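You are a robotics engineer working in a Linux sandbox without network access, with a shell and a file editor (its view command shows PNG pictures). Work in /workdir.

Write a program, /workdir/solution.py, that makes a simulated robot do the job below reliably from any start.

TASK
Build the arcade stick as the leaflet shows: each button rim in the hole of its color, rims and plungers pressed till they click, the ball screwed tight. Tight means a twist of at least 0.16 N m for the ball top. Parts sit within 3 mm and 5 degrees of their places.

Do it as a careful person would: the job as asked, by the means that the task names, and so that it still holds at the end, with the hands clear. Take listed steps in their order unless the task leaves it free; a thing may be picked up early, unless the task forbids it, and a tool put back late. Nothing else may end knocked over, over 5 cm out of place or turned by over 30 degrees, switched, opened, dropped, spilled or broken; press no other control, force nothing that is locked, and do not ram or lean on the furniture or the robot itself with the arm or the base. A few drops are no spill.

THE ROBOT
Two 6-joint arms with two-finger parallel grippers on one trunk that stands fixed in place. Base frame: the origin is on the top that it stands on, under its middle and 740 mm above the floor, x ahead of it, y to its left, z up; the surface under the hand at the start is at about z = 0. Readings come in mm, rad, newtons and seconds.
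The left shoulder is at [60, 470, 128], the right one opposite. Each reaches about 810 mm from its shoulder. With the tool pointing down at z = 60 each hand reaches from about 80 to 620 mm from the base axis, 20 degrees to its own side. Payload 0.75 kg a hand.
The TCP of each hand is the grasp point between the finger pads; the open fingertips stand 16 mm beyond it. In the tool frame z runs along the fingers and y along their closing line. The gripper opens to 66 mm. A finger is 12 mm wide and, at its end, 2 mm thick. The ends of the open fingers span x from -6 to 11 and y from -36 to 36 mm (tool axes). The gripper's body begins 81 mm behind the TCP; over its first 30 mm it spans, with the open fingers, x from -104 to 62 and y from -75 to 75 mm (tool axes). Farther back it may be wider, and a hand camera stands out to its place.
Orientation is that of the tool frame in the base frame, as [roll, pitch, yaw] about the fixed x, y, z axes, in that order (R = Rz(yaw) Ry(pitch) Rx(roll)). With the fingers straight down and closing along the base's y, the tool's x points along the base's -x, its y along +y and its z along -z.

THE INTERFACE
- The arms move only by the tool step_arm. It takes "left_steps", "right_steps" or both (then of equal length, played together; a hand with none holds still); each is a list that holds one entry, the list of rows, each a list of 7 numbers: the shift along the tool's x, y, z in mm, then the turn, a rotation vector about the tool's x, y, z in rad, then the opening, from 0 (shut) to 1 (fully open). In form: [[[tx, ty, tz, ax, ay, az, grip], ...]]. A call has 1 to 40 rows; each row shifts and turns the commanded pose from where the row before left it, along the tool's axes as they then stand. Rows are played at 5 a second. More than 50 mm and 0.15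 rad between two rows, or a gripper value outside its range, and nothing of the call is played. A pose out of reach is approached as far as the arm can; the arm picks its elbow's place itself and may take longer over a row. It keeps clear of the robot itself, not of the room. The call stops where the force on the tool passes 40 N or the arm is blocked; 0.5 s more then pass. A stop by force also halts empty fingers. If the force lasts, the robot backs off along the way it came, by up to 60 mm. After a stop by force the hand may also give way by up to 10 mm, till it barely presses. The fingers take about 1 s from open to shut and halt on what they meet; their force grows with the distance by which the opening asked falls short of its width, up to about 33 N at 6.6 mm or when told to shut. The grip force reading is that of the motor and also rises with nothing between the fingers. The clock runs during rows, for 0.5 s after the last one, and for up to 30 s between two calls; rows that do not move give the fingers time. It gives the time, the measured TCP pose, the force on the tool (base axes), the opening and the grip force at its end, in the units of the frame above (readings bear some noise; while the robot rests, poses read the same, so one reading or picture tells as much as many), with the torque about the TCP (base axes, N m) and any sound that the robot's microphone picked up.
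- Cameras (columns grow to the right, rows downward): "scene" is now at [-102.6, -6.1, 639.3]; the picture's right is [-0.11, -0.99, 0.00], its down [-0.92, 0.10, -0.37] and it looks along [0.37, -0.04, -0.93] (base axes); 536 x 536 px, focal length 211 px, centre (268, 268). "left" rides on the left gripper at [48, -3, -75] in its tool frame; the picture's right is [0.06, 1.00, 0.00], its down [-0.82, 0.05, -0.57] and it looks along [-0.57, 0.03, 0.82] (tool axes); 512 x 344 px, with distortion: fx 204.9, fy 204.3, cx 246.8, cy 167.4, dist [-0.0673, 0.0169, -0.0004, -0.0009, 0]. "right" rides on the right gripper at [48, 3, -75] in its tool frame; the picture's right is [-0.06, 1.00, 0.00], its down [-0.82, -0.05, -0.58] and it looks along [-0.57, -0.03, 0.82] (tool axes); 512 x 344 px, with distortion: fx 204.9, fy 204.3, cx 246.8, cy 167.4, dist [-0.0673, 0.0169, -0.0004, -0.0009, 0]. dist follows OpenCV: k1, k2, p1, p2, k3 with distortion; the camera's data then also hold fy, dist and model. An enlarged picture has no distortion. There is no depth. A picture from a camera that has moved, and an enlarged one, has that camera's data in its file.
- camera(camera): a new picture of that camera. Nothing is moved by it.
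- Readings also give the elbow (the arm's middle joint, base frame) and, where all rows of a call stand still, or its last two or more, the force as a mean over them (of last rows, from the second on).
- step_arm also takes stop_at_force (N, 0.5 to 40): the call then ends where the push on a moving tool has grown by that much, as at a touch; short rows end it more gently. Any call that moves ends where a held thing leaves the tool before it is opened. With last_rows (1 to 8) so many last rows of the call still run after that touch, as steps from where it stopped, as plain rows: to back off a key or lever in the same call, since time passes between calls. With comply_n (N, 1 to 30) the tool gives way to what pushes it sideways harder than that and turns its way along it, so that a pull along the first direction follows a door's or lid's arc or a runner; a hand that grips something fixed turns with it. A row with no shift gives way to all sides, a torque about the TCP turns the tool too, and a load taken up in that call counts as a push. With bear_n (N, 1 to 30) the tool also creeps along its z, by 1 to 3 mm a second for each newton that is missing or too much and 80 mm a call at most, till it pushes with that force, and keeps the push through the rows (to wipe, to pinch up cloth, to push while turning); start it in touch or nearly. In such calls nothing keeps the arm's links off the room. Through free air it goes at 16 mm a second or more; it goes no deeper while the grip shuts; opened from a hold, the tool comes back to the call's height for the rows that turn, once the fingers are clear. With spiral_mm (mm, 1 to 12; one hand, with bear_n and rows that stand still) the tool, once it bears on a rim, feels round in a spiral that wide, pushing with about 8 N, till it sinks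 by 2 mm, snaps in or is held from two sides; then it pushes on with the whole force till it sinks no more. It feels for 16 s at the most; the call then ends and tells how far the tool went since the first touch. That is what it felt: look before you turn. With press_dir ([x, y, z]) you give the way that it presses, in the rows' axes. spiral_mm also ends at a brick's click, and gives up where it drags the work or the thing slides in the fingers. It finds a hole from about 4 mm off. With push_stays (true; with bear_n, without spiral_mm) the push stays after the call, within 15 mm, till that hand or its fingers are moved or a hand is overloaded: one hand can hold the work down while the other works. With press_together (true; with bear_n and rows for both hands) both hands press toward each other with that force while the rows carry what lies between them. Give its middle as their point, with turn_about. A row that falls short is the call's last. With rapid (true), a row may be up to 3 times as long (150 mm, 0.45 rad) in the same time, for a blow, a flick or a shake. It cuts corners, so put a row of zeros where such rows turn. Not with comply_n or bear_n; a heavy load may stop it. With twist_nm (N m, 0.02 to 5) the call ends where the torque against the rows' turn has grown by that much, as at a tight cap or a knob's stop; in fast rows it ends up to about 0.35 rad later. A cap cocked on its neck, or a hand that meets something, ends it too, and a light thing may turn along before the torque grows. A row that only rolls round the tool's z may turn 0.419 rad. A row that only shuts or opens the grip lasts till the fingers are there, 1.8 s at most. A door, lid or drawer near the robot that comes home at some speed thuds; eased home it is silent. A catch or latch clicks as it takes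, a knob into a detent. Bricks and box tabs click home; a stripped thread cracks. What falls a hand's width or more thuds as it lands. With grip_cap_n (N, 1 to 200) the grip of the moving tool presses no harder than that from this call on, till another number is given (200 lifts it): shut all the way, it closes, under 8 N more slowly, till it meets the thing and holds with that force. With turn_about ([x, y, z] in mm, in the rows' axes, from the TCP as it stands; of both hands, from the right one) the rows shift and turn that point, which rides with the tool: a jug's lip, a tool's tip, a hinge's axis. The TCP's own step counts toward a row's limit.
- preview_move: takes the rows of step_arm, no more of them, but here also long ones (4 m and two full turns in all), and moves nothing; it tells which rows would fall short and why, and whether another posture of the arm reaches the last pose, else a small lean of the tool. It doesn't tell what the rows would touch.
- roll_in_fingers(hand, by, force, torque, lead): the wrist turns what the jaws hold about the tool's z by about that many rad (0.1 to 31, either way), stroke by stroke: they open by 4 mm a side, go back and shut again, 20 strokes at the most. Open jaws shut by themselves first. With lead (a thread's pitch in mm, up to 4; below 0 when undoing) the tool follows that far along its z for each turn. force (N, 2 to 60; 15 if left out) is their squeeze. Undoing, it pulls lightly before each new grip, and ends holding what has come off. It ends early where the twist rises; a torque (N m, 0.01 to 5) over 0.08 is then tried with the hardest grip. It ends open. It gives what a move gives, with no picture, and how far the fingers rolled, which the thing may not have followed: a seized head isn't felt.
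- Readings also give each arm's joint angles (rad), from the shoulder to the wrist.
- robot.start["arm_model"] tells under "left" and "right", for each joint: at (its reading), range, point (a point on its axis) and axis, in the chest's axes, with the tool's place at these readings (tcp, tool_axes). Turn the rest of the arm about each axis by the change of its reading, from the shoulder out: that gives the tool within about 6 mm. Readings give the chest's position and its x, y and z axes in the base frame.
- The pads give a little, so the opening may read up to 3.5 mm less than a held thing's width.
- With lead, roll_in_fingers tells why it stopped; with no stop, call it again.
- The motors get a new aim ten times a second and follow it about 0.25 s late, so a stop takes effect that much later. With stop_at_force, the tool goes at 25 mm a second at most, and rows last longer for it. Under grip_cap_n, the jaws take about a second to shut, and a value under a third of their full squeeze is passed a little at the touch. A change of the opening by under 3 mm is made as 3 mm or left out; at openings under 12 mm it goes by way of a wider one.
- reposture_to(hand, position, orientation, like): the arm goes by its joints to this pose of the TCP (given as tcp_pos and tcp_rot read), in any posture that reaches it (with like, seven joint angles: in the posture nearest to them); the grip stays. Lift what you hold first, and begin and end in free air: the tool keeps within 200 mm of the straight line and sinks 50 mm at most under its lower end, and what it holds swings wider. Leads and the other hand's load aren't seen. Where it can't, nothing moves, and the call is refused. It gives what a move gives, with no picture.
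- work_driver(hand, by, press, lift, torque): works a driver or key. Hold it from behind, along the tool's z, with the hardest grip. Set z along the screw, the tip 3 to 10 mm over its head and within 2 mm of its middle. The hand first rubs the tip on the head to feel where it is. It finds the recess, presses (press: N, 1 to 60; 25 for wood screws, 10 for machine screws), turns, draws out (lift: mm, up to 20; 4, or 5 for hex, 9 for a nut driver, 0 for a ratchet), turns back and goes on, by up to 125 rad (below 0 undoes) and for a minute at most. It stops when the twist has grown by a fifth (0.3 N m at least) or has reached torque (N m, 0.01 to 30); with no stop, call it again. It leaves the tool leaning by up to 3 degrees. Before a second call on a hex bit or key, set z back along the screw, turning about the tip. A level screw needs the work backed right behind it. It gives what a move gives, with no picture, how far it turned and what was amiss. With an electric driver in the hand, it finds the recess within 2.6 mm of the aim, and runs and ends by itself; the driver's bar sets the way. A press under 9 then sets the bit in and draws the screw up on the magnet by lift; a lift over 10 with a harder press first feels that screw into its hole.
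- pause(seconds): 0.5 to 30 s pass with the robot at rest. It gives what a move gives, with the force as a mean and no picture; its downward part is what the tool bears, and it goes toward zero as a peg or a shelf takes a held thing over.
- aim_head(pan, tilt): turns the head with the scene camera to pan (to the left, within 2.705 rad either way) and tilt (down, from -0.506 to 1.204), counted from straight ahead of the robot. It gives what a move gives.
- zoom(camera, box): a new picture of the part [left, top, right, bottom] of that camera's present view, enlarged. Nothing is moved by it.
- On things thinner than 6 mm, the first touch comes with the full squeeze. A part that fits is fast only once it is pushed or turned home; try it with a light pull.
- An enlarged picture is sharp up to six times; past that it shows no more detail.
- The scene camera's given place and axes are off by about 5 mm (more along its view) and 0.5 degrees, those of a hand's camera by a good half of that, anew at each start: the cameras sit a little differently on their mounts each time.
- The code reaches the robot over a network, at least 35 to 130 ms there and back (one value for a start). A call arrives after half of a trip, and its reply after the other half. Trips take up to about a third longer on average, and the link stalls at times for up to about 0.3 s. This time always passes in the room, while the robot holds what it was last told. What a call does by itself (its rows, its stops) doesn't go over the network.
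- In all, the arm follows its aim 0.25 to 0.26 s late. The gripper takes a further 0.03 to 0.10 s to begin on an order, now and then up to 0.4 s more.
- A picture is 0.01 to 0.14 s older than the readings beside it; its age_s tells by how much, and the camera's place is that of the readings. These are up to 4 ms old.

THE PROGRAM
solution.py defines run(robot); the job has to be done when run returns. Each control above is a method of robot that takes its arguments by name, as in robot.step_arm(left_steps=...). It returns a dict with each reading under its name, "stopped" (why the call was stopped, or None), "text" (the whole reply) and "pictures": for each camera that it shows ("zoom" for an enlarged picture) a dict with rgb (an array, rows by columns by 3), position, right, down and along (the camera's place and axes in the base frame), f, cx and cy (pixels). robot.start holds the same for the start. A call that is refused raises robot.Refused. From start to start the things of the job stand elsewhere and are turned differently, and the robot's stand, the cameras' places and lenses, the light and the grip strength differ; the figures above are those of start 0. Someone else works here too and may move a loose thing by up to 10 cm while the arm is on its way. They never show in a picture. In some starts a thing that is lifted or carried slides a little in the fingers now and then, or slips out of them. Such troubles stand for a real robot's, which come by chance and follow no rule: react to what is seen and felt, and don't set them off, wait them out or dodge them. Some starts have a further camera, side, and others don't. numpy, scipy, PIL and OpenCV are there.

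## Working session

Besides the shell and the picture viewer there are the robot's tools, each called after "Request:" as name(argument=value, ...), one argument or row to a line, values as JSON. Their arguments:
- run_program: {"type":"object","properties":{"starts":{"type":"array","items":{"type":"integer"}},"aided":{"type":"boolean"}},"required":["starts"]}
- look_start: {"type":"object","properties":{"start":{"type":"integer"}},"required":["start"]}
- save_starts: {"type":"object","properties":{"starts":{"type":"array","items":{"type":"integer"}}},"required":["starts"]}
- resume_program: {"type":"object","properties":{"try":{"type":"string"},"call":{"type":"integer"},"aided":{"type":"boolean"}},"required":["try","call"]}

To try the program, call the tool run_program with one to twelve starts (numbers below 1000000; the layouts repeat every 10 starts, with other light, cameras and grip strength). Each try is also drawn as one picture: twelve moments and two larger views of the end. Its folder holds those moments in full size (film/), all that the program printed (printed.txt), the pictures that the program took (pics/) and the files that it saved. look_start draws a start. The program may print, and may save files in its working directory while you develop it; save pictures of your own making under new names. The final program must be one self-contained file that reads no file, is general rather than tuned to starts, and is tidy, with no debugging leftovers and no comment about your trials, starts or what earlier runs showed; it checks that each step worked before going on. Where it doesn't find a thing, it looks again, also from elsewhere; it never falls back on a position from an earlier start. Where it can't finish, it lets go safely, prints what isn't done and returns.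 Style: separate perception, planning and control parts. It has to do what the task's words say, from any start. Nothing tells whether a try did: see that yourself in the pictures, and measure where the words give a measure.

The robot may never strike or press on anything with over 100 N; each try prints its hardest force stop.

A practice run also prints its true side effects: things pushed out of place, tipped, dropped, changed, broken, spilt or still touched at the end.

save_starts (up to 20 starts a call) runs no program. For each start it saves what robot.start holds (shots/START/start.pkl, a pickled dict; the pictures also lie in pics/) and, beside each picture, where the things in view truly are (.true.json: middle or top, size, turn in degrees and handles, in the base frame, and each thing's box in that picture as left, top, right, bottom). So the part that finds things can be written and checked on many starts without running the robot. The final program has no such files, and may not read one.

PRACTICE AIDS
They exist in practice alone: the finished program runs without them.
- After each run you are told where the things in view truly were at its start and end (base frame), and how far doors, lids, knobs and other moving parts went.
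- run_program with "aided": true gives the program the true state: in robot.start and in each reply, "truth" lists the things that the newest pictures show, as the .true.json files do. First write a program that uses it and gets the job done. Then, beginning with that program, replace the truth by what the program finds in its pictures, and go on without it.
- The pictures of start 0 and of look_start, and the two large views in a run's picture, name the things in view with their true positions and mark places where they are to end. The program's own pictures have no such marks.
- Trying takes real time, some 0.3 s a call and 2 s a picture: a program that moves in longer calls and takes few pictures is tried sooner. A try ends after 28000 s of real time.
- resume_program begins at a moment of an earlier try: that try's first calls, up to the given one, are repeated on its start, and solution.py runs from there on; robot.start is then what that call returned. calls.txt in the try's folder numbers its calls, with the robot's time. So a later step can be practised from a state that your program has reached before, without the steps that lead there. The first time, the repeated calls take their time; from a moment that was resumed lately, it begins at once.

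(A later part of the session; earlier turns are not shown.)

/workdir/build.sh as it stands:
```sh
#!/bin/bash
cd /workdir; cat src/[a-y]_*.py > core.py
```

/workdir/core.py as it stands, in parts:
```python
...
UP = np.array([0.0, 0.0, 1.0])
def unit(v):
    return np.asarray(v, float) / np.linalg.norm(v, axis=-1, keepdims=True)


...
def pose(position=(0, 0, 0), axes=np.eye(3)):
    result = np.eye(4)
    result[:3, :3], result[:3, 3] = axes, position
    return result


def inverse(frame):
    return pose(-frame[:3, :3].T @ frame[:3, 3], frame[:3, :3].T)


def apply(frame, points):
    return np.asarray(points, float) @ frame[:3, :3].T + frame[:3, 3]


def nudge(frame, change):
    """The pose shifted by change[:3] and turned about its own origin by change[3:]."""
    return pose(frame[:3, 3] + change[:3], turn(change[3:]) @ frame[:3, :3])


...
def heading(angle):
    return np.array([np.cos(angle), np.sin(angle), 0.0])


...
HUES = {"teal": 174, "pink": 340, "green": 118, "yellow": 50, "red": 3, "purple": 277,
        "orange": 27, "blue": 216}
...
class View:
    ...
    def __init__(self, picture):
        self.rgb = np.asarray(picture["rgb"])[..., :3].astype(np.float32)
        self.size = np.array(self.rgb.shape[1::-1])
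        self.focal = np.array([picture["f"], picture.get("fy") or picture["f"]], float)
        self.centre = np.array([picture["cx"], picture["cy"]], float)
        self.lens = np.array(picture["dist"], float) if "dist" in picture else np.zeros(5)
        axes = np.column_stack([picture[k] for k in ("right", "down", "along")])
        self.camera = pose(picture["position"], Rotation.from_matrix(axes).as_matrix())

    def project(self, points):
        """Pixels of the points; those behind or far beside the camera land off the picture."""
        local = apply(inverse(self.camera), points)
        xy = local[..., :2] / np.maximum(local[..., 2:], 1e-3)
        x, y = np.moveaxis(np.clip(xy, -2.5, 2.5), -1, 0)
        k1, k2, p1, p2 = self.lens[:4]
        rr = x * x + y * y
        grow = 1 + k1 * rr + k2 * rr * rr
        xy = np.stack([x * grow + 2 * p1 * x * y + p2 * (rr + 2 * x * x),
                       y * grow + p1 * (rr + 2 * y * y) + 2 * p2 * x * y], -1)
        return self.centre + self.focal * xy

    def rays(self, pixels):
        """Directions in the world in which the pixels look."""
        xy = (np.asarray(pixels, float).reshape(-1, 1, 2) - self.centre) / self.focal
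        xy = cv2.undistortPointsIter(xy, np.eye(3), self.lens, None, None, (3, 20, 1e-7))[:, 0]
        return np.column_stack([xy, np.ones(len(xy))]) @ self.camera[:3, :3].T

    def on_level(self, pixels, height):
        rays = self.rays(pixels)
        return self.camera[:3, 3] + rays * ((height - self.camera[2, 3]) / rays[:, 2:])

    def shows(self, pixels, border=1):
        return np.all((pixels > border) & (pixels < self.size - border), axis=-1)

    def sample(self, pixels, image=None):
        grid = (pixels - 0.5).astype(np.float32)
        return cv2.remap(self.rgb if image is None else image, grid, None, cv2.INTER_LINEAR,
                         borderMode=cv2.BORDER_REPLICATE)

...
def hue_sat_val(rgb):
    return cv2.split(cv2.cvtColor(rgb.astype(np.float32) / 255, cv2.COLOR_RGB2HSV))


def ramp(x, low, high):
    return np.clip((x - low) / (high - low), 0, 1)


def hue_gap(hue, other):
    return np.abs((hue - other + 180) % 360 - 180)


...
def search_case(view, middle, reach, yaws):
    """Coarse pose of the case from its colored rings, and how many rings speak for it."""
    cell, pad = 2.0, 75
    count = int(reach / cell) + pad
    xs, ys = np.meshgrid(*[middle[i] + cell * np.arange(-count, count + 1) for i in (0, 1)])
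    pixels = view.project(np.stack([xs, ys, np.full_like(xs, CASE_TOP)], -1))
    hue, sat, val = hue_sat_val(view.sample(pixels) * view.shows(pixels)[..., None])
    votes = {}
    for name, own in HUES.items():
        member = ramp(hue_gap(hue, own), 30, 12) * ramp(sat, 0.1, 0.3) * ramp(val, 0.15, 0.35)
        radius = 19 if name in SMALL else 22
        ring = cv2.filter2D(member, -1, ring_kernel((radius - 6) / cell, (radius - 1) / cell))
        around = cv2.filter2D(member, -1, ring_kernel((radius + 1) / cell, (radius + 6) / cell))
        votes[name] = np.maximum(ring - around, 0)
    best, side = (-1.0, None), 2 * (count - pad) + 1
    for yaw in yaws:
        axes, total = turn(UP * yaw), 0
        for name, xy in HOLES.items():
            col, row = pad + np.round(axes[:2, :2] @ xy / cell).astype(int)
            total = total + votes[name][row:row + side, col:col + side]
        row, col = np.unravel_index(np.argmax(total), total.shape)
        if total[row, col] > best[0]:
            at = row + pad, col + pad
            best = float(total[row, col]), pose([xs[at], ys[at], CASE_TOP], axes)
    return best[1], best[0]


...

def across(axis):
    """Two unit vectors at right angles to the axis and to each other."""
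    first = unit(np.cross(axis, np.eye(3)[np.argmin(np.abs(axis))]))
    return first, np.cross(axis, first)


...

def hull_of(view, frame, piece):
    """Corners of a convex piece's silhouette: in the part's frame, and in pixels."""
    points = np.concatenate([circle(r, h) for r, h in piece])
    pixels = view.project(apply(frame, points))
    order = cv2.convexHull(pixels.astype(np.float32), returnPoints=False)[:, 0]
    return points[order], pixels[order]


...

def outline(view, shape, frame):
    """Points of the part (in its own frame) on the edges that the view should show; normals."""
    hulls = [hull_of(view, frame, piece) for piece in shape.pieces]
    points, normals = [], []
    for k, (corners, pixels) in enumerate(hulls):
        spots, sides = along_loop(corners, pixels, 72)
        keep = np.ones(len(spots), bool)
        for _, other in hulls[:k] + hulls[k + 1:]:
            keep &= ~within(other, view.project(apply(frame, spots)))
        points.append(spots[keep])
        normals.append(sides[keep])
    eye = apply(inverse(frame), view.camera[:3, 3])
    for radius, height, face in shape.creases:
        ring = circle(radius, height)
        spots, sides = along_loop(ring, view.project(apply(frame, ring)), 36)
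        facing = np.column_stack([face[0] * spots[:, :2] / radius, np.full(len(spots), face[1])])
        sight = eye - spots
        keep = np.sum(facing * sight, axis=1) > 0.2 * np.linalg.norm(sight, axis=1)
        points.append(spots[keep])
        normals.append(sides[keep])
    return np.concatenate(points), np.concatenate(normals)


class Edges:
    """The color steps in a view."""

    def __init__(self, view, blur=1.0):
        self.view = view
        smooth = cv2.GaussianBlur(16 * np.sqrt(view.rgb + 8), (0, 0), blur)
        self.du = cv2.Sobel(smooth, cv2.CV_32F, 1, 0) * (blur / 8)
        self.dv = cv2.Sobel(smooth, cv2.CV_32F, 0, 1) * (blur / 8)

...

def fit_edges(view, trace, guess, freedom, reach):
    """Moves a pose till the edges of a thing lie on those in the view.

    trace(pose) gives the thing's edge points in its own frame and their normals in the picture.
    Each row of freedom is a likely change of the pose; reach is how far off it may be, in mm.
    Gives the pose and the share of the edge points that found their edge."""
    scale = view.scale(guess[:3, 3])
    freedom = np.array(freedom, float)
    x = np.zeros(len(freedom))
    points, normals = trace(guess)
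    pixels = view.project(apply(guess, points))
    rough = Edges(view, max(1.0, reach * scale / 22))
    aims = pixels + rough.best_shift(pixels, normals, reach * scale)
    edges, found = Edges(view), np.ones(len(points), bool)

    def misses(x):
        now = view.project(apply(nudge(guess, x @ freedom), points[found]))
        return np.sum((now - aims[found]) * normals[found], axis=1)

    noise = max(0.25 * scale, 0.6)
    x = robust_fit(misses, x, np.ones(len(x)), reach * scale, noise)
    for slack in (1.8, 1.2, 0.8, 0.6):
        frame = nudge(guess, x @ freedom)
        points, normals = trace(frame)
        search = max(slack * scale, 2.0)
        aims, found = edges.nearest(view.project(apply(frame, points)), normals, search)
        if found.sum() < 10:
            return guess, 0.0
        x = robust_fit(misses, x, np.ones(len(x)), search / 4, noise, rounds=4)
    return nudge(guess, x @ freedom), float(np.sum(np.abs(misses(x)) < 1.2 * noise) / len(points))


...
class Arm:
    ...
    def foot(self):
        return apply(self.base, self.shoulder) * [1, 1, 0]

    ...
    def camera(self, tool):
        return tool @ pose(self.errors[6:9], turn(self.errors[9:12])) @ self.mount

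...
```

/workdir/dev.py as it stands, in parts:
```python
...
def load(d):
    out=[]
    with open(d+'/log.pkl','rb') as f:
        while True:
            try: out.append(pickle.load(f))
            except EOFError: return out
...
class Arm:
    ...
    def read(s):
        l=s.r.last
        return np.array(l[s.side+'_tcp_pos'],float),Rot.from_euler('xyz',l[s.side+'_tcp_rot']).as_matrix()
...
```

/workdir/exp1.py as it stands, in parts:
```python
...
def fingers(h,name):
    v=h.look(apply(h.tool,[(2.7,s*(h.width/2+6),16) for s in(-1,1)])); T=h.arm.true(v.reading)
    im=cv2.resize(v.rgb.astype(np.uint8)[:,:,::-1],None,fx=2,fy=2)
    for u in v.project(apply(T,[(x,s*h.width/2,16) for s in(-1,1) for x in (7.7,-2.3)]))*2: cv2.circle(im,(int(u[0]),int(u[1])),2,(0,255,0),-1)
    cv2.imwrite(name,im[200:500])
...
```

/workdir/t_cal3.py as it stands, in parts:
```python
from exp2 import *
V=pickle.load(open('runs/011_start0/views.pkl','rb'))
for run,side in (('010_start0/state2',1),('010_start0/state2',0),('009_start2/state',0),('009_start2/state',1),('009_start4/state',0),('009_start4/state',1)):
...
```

View /workdir/a.png

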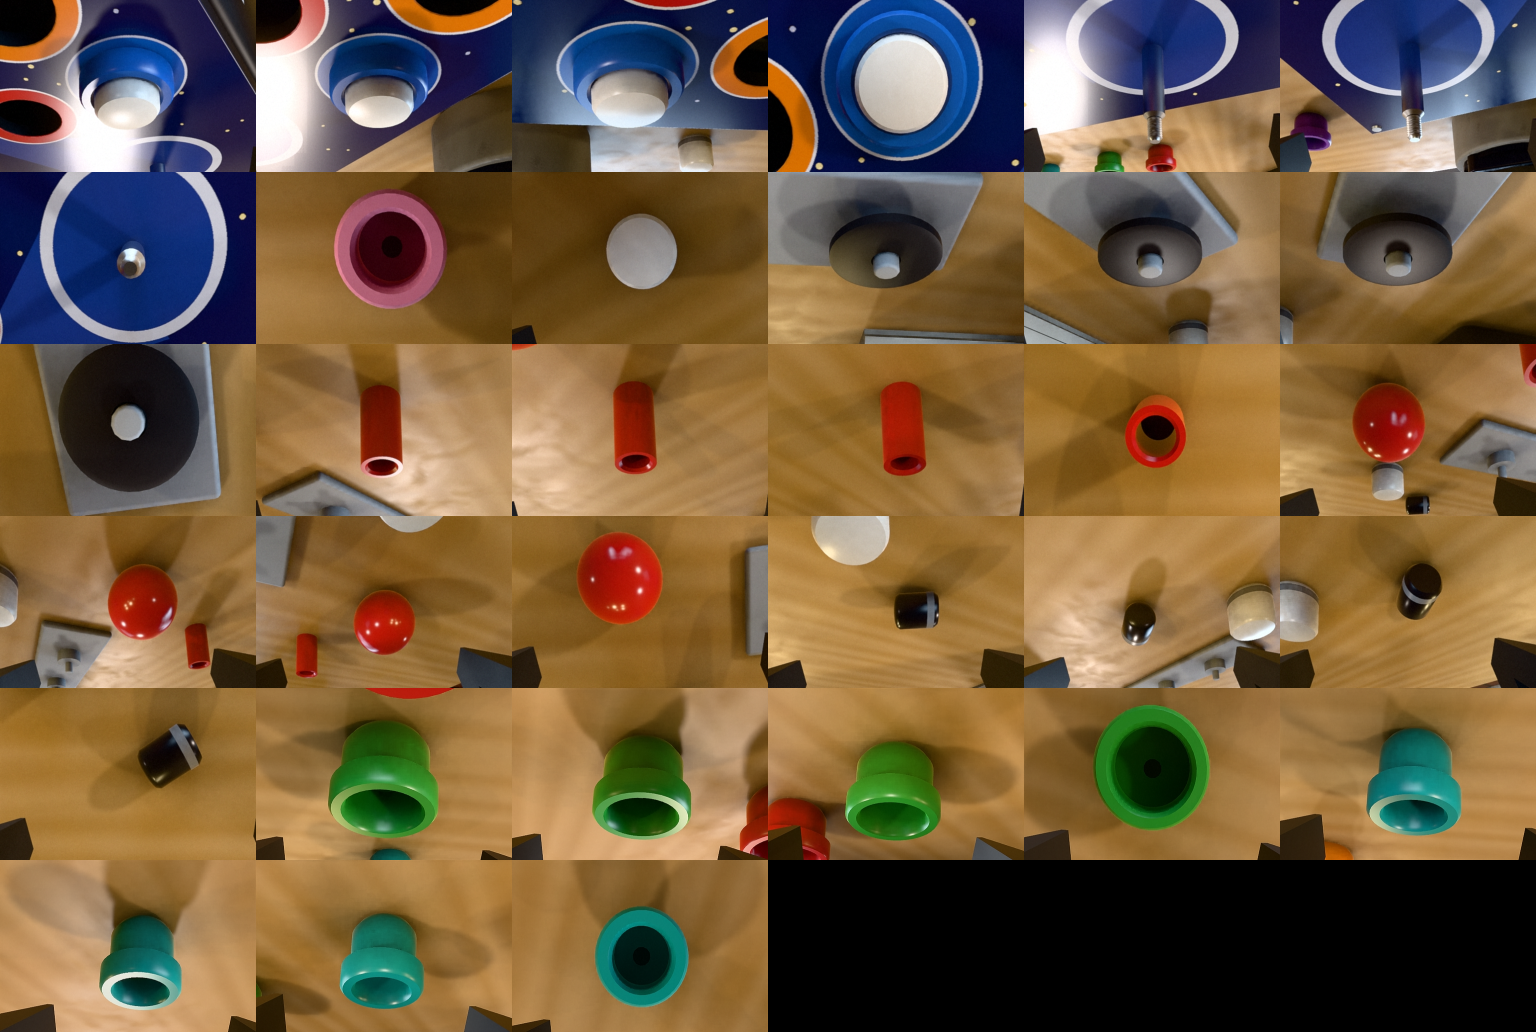

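```bash
cd /workdir && mkdir -p old && cp -r src old/src0 && cp core.py old/core0.py && cat > src/b_kit.py <<'E'


def across(axis):
    """Two unit vectors at right angles to the axis and to each other; the first one is level."""
    first = unit(np.cross(UP, axis) if abs(axis[2]) < 0.999 else np.cross([0, 1, 0], axis))
    return first, np.cross(axis, first)


def along_axis(foot, axis=UP):
    """The pose of a round part from the middle of its foot and its axis."""
    return pose(foot, np.column_stack([*across(unit(axis)), unit(axis)]))


def circle(radius, height, count=48):
    angles = np.linspace(0, 2 * np.pi, count, endpoint=False)
    return np.stack([radius * np.cos(angles), radius * np.sin(angles), 0 * angles + height], -1)


# ----------------------------------------------------------------------------------------------
# The kit.  The case's frame lies in the middle of its top, x toward the buttons, z up.
# ----------------------------------------------------------------------------------------------

CASE_TOP = 52.0
CASE_HALF = np.array([149.0, 91.0])
HOLES = {"teal": (112, 62), "pink": (68, 62), "green": (80, 8), "yellow": (32, 12),
         "red": (-16, 2), "purple": (76, -42), "orange": (28, -38), "blue": (-20, -48)}
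SMALL = ("teal", "pink")
SHAFT, SHAFT_TOP = np.array([-97.0, -18.0, 0.0]), 42.0
# Hue in degrees and saturation of the colors.
TINTS = {"teal": (174, 0.75), "pink": (341, 0.42), "green": (117, 0.7), "yellow": (49, 0.87),
         "red": (2, 0.85), "purple": (277, 0.68), "orange": (26, 0.9), "blue": (216, 0.78),
         "white": (40, 0.05)}
# The white circles printed on the top: middle, radius, width of the line.
CIRCLES = [(xy, 19.0 if name in SMALL else 22.0, 1.2) for name, xy in HOLES.items()]
CIRCLES.append((SHAFT[:2], 34.5, 5.0))
# The leaflet is a wedge; its frame lies in the middle of its front foot, x away from the reader.
LEAFLET_HALF, LEAFLET_DEPTH, LEAFLET_TOP = 210.0, 220.0, np.array([132.0, 270.0])
UPWARD, OUTWARD, DOWNWARD = (0, 1), (1, 0), (0, -1)


@dataclass(eq=False)
class Kind:
    """A sort of part.  All are round; their frame lies in the middle of the foot."""
    name: str
    color: str
    pieces: list             # convex pieces, each by the (radius, height) of its corners
    creases: list            # edges inside the silhouette: radius, height, the way they face
    hold: float              # the fingertips stay this far above the foot
    band: float = None       # the height of a grey band
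    either_way: bool = False

    def __post_init__(self):
        corners = [corner for piece in self.pieces for corner in piece]
        self.radius, self.height = np.max(corners, axis=0)
        self.points = np.concatenate([circle(r, h, 24) for r, h in corners])
        self.middle = UP * self.height / 2


def rim_kind(color):
    r = 14.5 if color in SMALL else 17.5
    flange, body = [(r, 16), (r, 23), (r - 1, 24)], [(r - 5.1, 0), (r - 3.1, 2.7), (r - 3.1, 16)]
    creases = [(r - 4, 24, UPWARD), (r - 5.1, 0, DOWNWARD)]
    return Kind(color + " rim", color, [flange, body], creases, hold=16.8)


def plunger_kind(color, r):
    body = [(r - 1.1, 0), (r, 2), (r, 20), (r - 1.2, 22.2)]
    return Kind(color + " plunger", color, [body], [], hold=12.0, band=4.2)


RIMS = {color: rim_kind(color) for color in HOLES}
BLACK, WHITE = plunger_kind("black", 8.9), plunger_kind("white", 11.9)
COVER = Kind("dust cover", "black", [[(19, 0), (19, 3)]], [], hold=-1.2, either_way=True)
SLEEVE = Kind("sleeve", "red", [[(7.4, 0), (7.4, 28)]], [(5.3, 28, UPWARD), (5.3, 0, DOWNWARD)],
              hold=13.0, either_way=True)
BALL = Kind("ball", "red", [[(17.2 * np.sin(a), 15 - 17.2 * np.cos(a))
                             for a in np.linspace(0.511, np.pi, 21)]], [], hold=3.0)
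KINDS = [*RIMS.values(), BLACK, WHITE, COVER, SLEEVE, BALL]


@dataclass(eq=False)
class Step:
    """A step of the leaflet: a kind of part, and where in the case's frame its foot is to end."""
    kind: Kind
    where: str
    seat: np.ndarray
    entry: float             # the height at which its foot meets what takes it

    def __str__(self):
        return f"{self.kind.name} {self.where}"


STEPS = [Step(RIMS[color], "in its hole", np.r_[xy, -16.0], 0.0) for color, xy in HOLES.items()]
STEPS += [Step(BLACK if color in SMALL else WHITE, f"in the {color} rim", np.r_[xy, -7.0], 8.0)
          for color, xy in HOLES.items()]
STEPS += [Step(kind, "on the shaft", SHAFT + UP * height, SHAFT_TOP)
          for kind, height in ((COVER, 0.0), (SLEEVE, 3.0), (BALL, 31.0))]


@dataclass(eq=False)
class Part:
    kind: Kind
    frame: np.ndarray

    @property
    def points(self):
        return apply(self.frame, self.kind.points)

    @property
    def middle(self):
        return apply(self.frame, self.kind.middle)

    def flipped(self):
        return Part(self.kind, self.frame @ pose(2 * self.kind.middle, np.diag([1.0, -1, -1])))
E
python3 - <<'E'
import re
p='/workdir/src/d_outline.py'; s=open(p).read()
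i=s.index('def across'); j=s.index('def hull_of')
s=s[:i]+s[j:]
s=s.replace('shape.pieces','kind.pieces').replace('shape.creases','kind.creases').replace('def outline(view, shape, frame)','def outline(view, kind, frame)')
s=s.replace('''def fit_edges(view, trace, guess, freedom, reach):
    """Moves a pose till the edges of a thing lie on those in the view.

    trace(pose) gives the thing's edge points in its own frame and their normals in the picture.
    Each row of freedom is a likely change of the pose; reach is how far off it may be, in mm.
    Gives the pose and the share of the edge points that found their edge."""
    scale = view.scale(guess[:3, 3])
    freedom = np.array(freedom, float)
    x = np.zeros(len(freedom))
    points, normals = trace(guess)
''','''def fit_part(view, part, freedom, reach):
    """Moves a part till its edges lie on those in the view.

    Each row of freedom is a likely change of its pose; reach is how far off it may be, in mm.
    Gives the moved part and the share of its edge points that found their edge."""
    guess, scale = part.frame, view.scale(part.middle)
    x = np.zeros(len(freedom))
    points, normals = outline(view, part.kind, guess)
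    if len(points) < 15:
        return part, 0.0
''')
s=s.replace('''        points, normals = trace(frame)
        search = max(slack * scale, 2.0)
''','''        points, normals = outline(view, part.kind, frame)
        if len(points) < 15:
            return part, 0.0
        search = max(slack * scale, 2.0)
''').replace('''        if found.sum() < 10:
            return guess, 0.0
''','').replace('''    return nudge(guess, x @ freedom), float(np.sum(np.abs(misses(x)) < 1.2 * noise) / len(points))''',
'''    share = np.sum(np.abs(misses(x)) < 1.2 * noise) / len(points)
    return Part(part.kind, nudge(guess, x @ freedom)), float(share)''')
s=s.replace('''    return np.concatenate(points), np.concatenate(normals)
''','''    points, normals = np.concatenate(points), np.concatenate(normals)
    keep = view.sees(view.project(apply(frame, points)))
    return points[keep], normals[keep]
''')
s=s.replace('''    rough = Edges(view, max(1.0, reach * scale / 22))
''','''    rough = view.edges(max(1, round(reach * scale / 22)))
''').replace('edges, found = Edges(view), np.ones','edges, found = view.edges(1), np.ones')
s=s.replace('''        now = view.project(apply(nudge(guess, x @ freedom), points[found]))
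        return np.sum((now - aims[found]) * normals[found], axis=1)
''','''        now = view.project(apply(nudge(guess, x @ freedom), points))
        return np.sum((now - aims) * normals, axis=1)[found]
''')
s=s.replace('def __init__(self, view, blur=1.0)','def __init__(self, view, blur)')
open(p,'w').write(s)
p='/workdir/src/c_view.py'; s=open(p).read()
s=s.replace('''        self.camera = pose(picture["position"], Rotation.from_matrix(axes).as_matrix())
''','''        self.camera = pose(picture["position"], Rotation.from_matrix(axes).as_matrix())
        self.hidden = np.zeros(self.rgb.shape[:2], np.uint8)
        self.steps = {}

    def edges(self, blur):
        if blur not in self.steps:
            self.steps[blur] = Edges(self, blur)
        return self.steps[blur]

    def silhouette(self, points):
        return cv2.convexHull(self.project(points).astype(np.float32))[:, 0]

    def mask(self, hull, grow=0):
        """The pixels in a convex outline, made wider by so many."""
        mask = np.zeros_like(self.hidden)
        corners = np.round(np.clip(hull, -3e4, 3e4) - 0.5).astype(np.int32)
        cv2.fillConvexPoly(mask, corners, 1)
        return cv2.polylines(mask, [corners], True, 1, 2 * int(grow) + 1)
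''')
s=s.replace('''    def sample(self''','''    def sees(self, pixels):
        """Which pixels lie in the picture and off the fingers."""
        cols, rows = np.moveaxis(np.clip(pixels, 0, self.size - 1).astype(int), -1, 0)
        return self.shows(pixels) & (self.hidden[rows, cols] == 0)

    def sample(self''')
s=s.replace('''    for name, own in HUES.items():
        member = ramp(hue_gap(hue, own), 30, 12) * ramp(sat, 0.1, 0.3) * ramp(val, 0.15, 0.35)
''','''    for name in HOLES:
        member = ramp(hue_gap(hue, TINTS[name][0]), 30, 12)
        member *= ramp(sat, 0.1, 0.3) * ramp(val, 0.15, 0.35)
''')
open(p,'w').write(s)
E
cat > src/e_find.py <<'E'


LABELS = [*TINTS, "table", "black", "hidden"]


def chroma(hue, sat):
    return sat * np.exp(1j * np.radians(hue))


def label_pixels(view):
    """For each pixel, which of the LABELS it looks like.  Shade deepens the table's color."""
    hue, sat, val = hue_sat_val(cv2.GaussianBlur(view.rgb, (0, 0), 0.7))
    tint = chroma(hue, sat)
    wood = (view.hidden == 0) & (val > 0.25) & (hue_gap(hue, 36) < 12) & (abs(sat - 0.52) < 0.26)
    table, light = chroma(36, 0.57), 0.65
    if wood.mean() > 0.1:
        table, light = chroma(np.median(hue[wood]), np.median(sat[wood])), np.median(val[wood])
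    shaded = table * (1 + 0.7 * ramp(val / light, 1, 0.4))
    misses = [abs(tint - chroma(*own)) for own in TINTS.values()]
    labels = np.argmin([*misses, np.minimum(abs(tint - table), abs(tint - shaded))], axis=0)
    grey = labels == LABELS.index("white")
    labels[val < np.where(grey, 0.5, 0.3) * light] = LABELS.index("black")
    labels[view.hidden > 0] = LABELS.index("hidden")
    return labels


def disk(radius):
    return cv2.getStructuringElement(cv2.MORPH_ELLIPSE, (2 * max(round(radius), 1) + 1,) * 2)


def centre_of(hull):
    moments = cv2.moments(hull)
    return np.array([moments["m10"], moments["m01"]]) / max(moments["m00"], 1e-9)


def patches(view, labels, color, scale):
    """Convex outlines of the patches of one color, at about so many pixels to the mm."""
    mask = (labels == LABELS.index(color)).astype(np.uint8)
    mask = cv2.morphologyEx(mask, cv2.MORPH_OPEN, disk(0.6 * scale))
    mask = cv2.morphologyEx(mask, cv2.MORPH_CLOSE, disk(3 * scale))
    contours, _ = cv2.findContours(mask, cv2.RETR_EXTERNAL, cv2.CHAIN_APPROX_SIMPLE)
    hulls = [cv2.convexHull(contour)[:, 0].astype(np.float32) + 0.5 for contour in contours]
    return [hull for hull in hulls if cv2.contourArea(hull) > (7 * scale) ** 2]


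def overlap(hull, other):
    common = cv2.intersectConvexConvex(hull, other)[0]
    return common / (cv2.contourArea(hull) + cv2.contourArea(other) - common)


def stances(kind, level):
    """The ways in which a part may rest on a level: upright first, then the others."""
    axes = [UP]
    if kind not in (COVER, BALL):
        slope = 0.23 if kind in RIMS.values() else 0.0
        axes += [heading(yaw) + UP * slope for yaw in np.arange(16) * np.pi / 8]
        axes += [] if kind.either_way else [-UP]
    frames = [along_axis(np.zeros(3), axis) for axis in axes]
    return [Part(kind, pose(UP * (level - apply(frame, kind.points)[:, 2].min())) @ frame)
            for frame in frames]


def freedom_at_rest(part, shift):
    """The likely changes of the pose of a part that rests on something."""
    axis = part.frame[:3, 2]
    rise = 12.0 if part.kind is COVER else 2.5
    turns = [0.2 * UP, 0.05 * across(axis)[0]] if abs(axis[2]) < 0.95 else []
    return np.array([*np.diag([shift, shift, rise, 0, 0, 0])[:3],
                     *(np.r_[np.cross(spin, -axis * part.kind.height / 2), spin] for spin in turns)])


def band_contrast(view, part):
    """How much more clearly a plunger's grey band shows at its foot than at its top."""
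    eye = apply(inverse(part.frame), view.camera[:3, 3])
    ring = circle(part.kind.radius, 0)
    ring = ring[unit(ring) @ unit(eye - part.kind.middle) > 0.25]
    if len(ring) < 5:
        return 0.0
    band, top = part.kind.band, part.kind.height
    heights = np.array([band, band + 4.5, top - band - 4.5, top - band])
    pixels = view.project(apply(part.frame, ring + heights[:, None, None] * UP))
    shades = np.log(view.sample(pixels)[..., 2] + 20)
    sign = 1 if part.kind is BLACK else -1
    return sign * float(np.median(shades[0] - shades[1]) - np.median(shades[3] - shades[2]))


def right_way_up(view, part):
    """The part, turned end for end where its band or its sameness asks for that."""
    rise = part.frame[2, 2]
    if part.kind.either_way:
        return part.flipped() if rise < -0.5 else part
    if part.kind.band and band_contrast(view, part) + 0.12 * rise < 0:
        return part.flipped()
    return part


def identify(view, hull, kinds, level):
    """The part that explains a patch best, and a score of up to 1."""
    guesses = []
    for kind in kinds:
        for part in stances(kind, level):
            shift = view.on_level(centre_of(hull), part.middle[2])[0] - part.middle
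            guess = Part(kind, pose(shift) @ part.frame)
            guesses.append((overlap(view.silhouette(guess.points), hull), guess))
    guesses.sort(key=lambda guess: -guess[0])
    results = [(None, 0.0)]
    for rank, (match, guess) in enumerate(guesses):
        rise = guess.frame[2, 2]
        if match > 0.3 and (rank < 4 or abs(rise) > 0.95):
            part, _ = fit_part(view, guess, freedom_at_rest(guess, 4), 6)
            part, share = fit_part(view, part, freedom_at_rest(part, 2), 2)
            match = overlap(view.silhouette(part.points), hull)
            floating = abs(part.middle[2] - guess.middle[2]) > (20 if part.kind is COVER else 7)
            score = 0.65 * share + 0.3 * match + 0.05 * (rise > 0.95) - 0.3 * floating
            results.append((right_way_up(view, part), score))
    return max(results, key=lambda result: result[1])


def recognize(view, kinds, point, level):
    """Identifies the patch of these kinds' color that lies nearest to the point."""
    scale = view.scale(point)
    pixel = tuple(view.project(point).tolist())
    hulls = patches(view, label_pixels(view), kinds[0].color, scale)
    hulls = [hull for hull in hulls if cv2.pointPolygonTest(hull, pixel, True) > -10 * scale]
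    if not hulls:
        return None, 0.0
    return identify(view, max(hulls, key=cv2.contourArea), kinds, level)
E
./build.sh; cat > t_id.py <<'E'
from core import *
import pickle,time
np.set_printoptions(suppress=True,precision=2,linewidth=200)
V=pickle.load(open('runs/011_start0/views.pkl','rb'))
M=dict(big='green',small2='teal',small='pink',white='white',black='black',sleeve='red',cover='black',ball='red')
ims=[]
for k,vs in V.items():
    if k not in M: print('skip',k); continue
    for v in vs:
        v.hidden=np.zeros(v.rgb.shape[:2],np.uint8); v.steps={}; v.rgb=v.rgb.astype(np.float32)
        kinds=[x for x in KINDS if x.color==M[k]]
        pt=v.on_level(v.size/2,12)[0]; t=time.time()
        hs=patches(v,label_pixels(v),M[k],v.scale(pt)); im=np.ascontiguousarray(v.rgb.astype(np.uint8)[:,:,::-1])
        for h in hs:
            p,sc=identify(v,h,kinds,0); cv2.polylines(im,[h.astype(np.int32)],True,(255,255,255),1)
            if p is None: print(k,None); continue
            print(k,p.kind.name,round(sc,2),p.middle,p.frame[:3,2],round(band_contrast(v,p),2) if p.kind.band else '',round(time.time()-t,2))
            for u in v.project(apply(p.frame,outline(v,p.kind,p.frame)[0])): cv2.circle(im,(int(u[0]),int(u[1])),2,(0,255,0) if sc>.6 else (255,0,255),-1)
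        ims.append(cv2.resize(im,(256,172),interpolation=cv2.INTER_AREA))
while len(ims)%6: ims.append(ims[0]*0)
cv2.imwrite('a.png',np.vstack([np.hstack(ims[i:i+6]) for i in range(0,len(ims),6)]))
E
python3 t_id.py
```

```text
skip seated
skip shaft
small pink rim 0.67 [408.34 -47.86  18.27] [ 0.  0. -1.]  0.29
white white plunger 1.0 [ 398.06 -174.91    8.62] [0. 0. 1.] 0.0 0.16
cover dust cover 0.89 [ 367.68 -265.79    9.21] [0. 0. 1.]  0.24
cover dust cover 0.9 [ 366.27 -265.4     9.29] [0. 0. 1.]  0.24
cover dust cover 0.62 [ 279.53 -196.75    2.72] [0. 0. 1.]  0.14
cover dust cover 0.88 [ 365.66 -266.34    9.68] [0. 0. 1.]  0.35
cover dust cover 0.99 [ 366.21 -266.48    9.7 ] [0. 0. 1.]  0.19
sleeve sleeve 0.77 [ 299.09 -454.97    9.94] [0. 0. 1.]  0.37
sleeve sleeve 0.8 [ 299.06 -455.55    9.98] [0. 0. 1.]  0.36
sleeve sleeve 0.85 [ 299.53 -456.36    9.85] [0. 0. 1.]  0.36
sleeve sleeve 0.78 [ 298.89 -455.24   12.24] [0. 0. 1.]  0.2
ball ball 0.89 [ 360.67 -484.04   13.26] [0. 0. 1.]  0.3
ball None
ball sleeve 0.87 [ 298.12 -454.64    9.1 ] [0. 0. 1.]  0.27
ball ball 0.92 [ 361.8  -485.04   12.72] [0. 0. 1.]  0.54
ball sleeve 0.86 [ 297.25 -456.71    9.36] [0. 0. 1.]  0.26
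ball ball 0.88 [ 361.12 -485.09   12.29] [0. 0. 1.]  0.53
ball ball 0.97 [ 361.41 -484.37   12.27] [0. 0. 1.]  0.27
black black plunger 0.57 [ 579.09 -457.19    7.61] [ 0.56 -0.81  0.19] 0.02 0.2
black black plunger 0.42 [ 503.16 -310.85   11.14] [0. 0. 1.] 0.03 0.32
black black plunger 0.6 [ 454.03 -413.56   13.9 ] [ 0.48 -0.87 -0.03] 0.39 0.54
black black plunger 0.44 [ 483.03 -303.76    3.31] [0.61 0.78 0.15] -0.02 0.2
black black plunger 0.35 [ 373.75 -421.66    9.87] [0. 0. 1.] -0.07 0.31
black black plunger 0.76 [ 472.21 -408.59    3.47] [ 0.51 -0.86  0.02] 0.55 0.54
black black plunger 0.45 [ 464.62 -528.17    9.68] [0. 0. 1.] 0.07 0.14
black black plunger 0.35 [ 577.7  -415.71    8.27] [0. 0. 1.] 0.02 0.27
black black plunger 0.84 [ 469.79 -404.32    4.22] [ 0.52 -0.85 -0.08] 1.27 0.5
black black plunger 0.59 [ 504.72 -477.83   11.16] [0. 0. 1.] 0.01 0.13
black black plunger 0.56 [ 469.42 -407.82    7.  ] [0. 0. 1.] 0.0 0.37
big green rim 0.94 [308.59 262.06  11.8 ] [0. 0. 1.]  0.31
big green rim 0.96 [308.62 261.69  11.61] [0. 0. 1.]  0.29
big green rim 0.97 [309.42 261.38  12.33] [0. 0. 1.]  0.3
big green rim 1.0 [308.87 261.35  11.53] [0. 0. 1.]  0.23
small2 teal rim 0.97 [393.87 268.41  12.25] [0. 0. 1.]  0.3
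small2 teal rim 0.93 [393.65 268.17  12.15] [0. 0. 1.]  0.29
small2 teal rim 0.97 [394.37 267.92  12.82] [0. 0. 1.]  0.3
small2 teal rim 0.98 [393.96 267.84  12.24] [0. 0. 1.]  0.29
```

View /workdir/a.png

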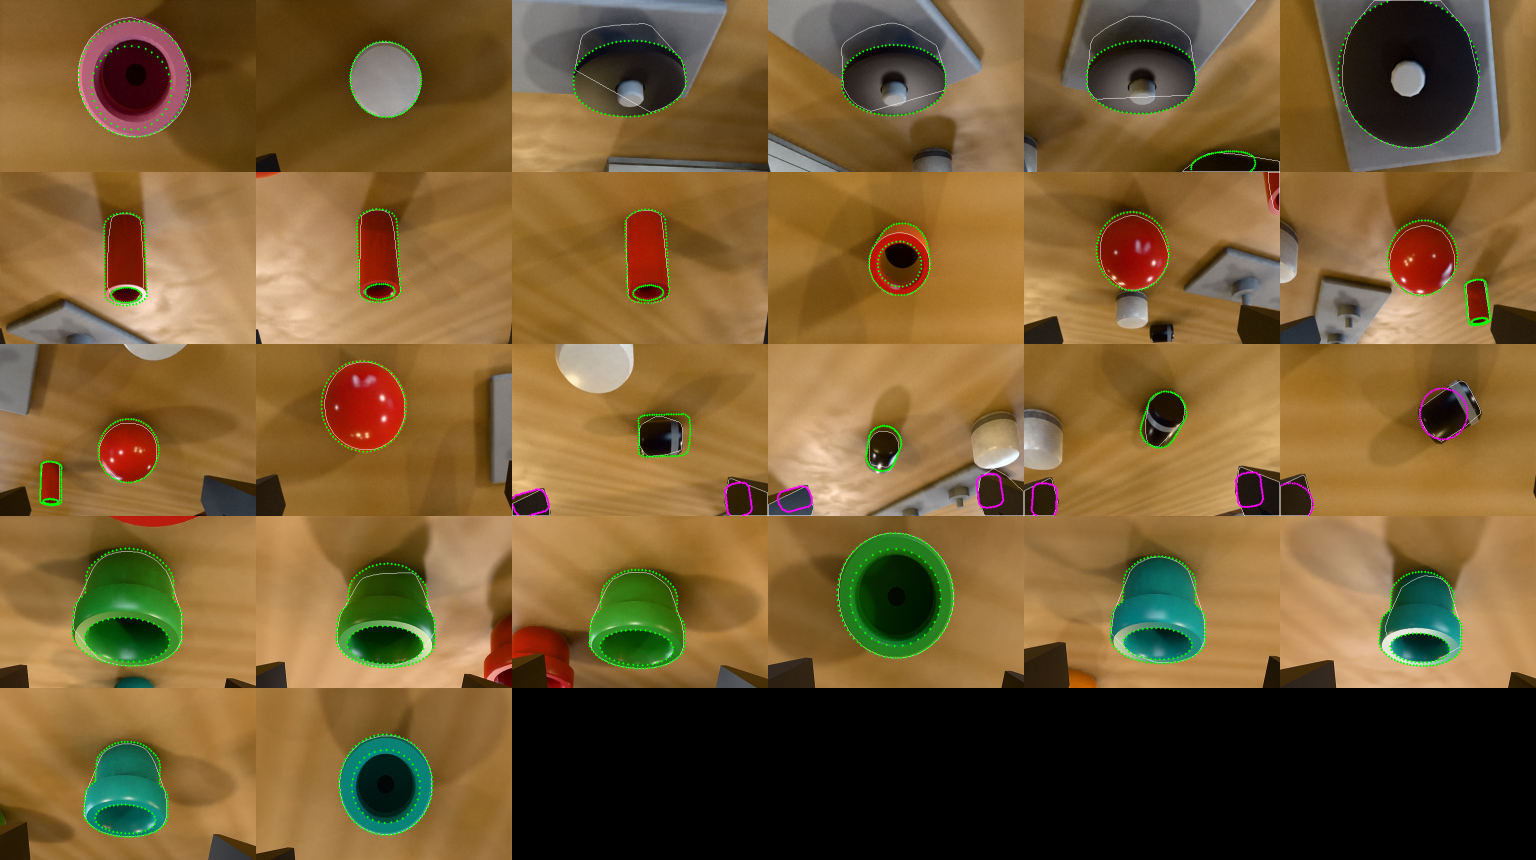

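```bash
cd /workdir && cat > t_id2.py <<'E'
from core import *
import pickle,time
np.set_printoptions(suppress=True,precision=2,linewidth=200)
V=pickle.load(open('runs/011_start0/views.pkl','rb'))
ims=[]
for v,kind in ((V['small'][0],RIMS['pink']),(V['black'][0],BLACK),(V['black'][3],BLACK)):
    v.hidden=np.zeros(v.rgb.shape[:2],np.uint8); v.steps={}; v.rgb=v.rgb.astype(np.float32)
    pt=v.on_level(v.size/2,12)[0]; print(v.camera[:3,3],v.scale(pt))
    hs=patches(v,label_pixels(v),kind.color,v.scale(pt)); h=min(hs,key=lambda h:np.linalg.norm(centre_of(h)-v.size/2))
    G=[]
    for part in stances(kind,0):
        g=Part(kind,pose(v.on_level(centre_of(h),part.middle[2])[0]-part.middle)@part.frame); G.append((overlap(v.silhouette(g.points),h),g))
    G.sort(key=lambda g:-g[0])
    for m,g in G[:3]:
        p,s=fit_part(v,g,freedom_at_rest(g,4),6); p2,s2=fit_part(v,p,freedom_at_rest(p,2),2); print(round(m,2),g.middle,g.frame[:3,2],'->',p.middle,s,p2.middle,s2)
        im=np.ascontiguousarray(v.rgb.astype(np.uint8)[:,:,::-1])
        for q,c in ((g,(255,255,255)),(p2,(0,255,0))):
            for u in v.project(apply(q.frame,outline(v,kind,q.frame)[0])): cv2.circle(im,(int(u[0]),int(u[1])),1,c,-1)
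        ims.append(im)
cv2.imwrite('a.png',np.vstack([np.hstack(ims[i:i+3]) for i in range(0,len(ims),3)]))
E
python3 t_id2.py
```

```text
[422.62 -52.87 153.7 ] 7.393640848313846
0.92 [409.06 -47.94  12.  ] [0. 0. 1.] -> [408.35 -47.83   3.2 ] 0.7777777777777778 [408.3  -47.83   2.86] 0.7777777777777778
0.87 [409.06 -47.94  12.  ] [ 0.  0. -1.] -> [408.33 -47.84  18.  ] 0.5833333333333334 [408.34 -47.86  18.27] 0.5925925925925926
0.87 [409.18 -47.99  13.23] [-0.69 -0.69  0.22] -> [409.04 -48.52  13.31] 0.4122137404580153 [408.51 -47.94  11.8 ] 0.42748091603053434
[ 363.43 -477.1    89.36] 4.411434150674543
0.77 [ 460.93 -410.01    8.9 ] [ 0.71 -0.71  0.  ] -> [ 458.84 -410.61    9.48] 0.4444444444444444 [ 457.05 -411.86   11.27] 0.5
0.77 [ 460.93 -410.01    8.9 ] [-0.71  0.71  0.  ] -> [ 456.34 -412.27   11.66] 0.4722222222222222 [ 454.03 -413.56   13.9 ] 0.6111111111111112
0.76 [ 460.93 -410.01    8.9 ] [-0.38  0.92  0.  ] -> [ 455.62 -411.54   12.48] 0.5694444444444444 [ 453.96 -412.36   13.65] 0.6111111111111112
[ 458.11 -413.83  152.72] 5.065105644726378
0.8 [ 468.84 -405.07    8.9 ] [-0.38  0.92  0.  ] -> [ 469.97 -404.73    1.98] 0.9027777777777778 [ 469.98 -404.66    1.48] 0.875
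0.8 [ 468.84 -405.07    8.9 ] [ 0.38 -0.92  0.  ] -> [ 470.   -404.78    2.11] 0.9166666666666666 [ 470.02 -404.71    1.41] 0.8888888888888888
0.79 [ 468.84 -405.07    8.9 ] [-0.71  0.71  0.  ] -> [ 469.18 -405.11    5.05] 0.5694444444444444 [ 469.96 -404.65    1.71] 0.875
```

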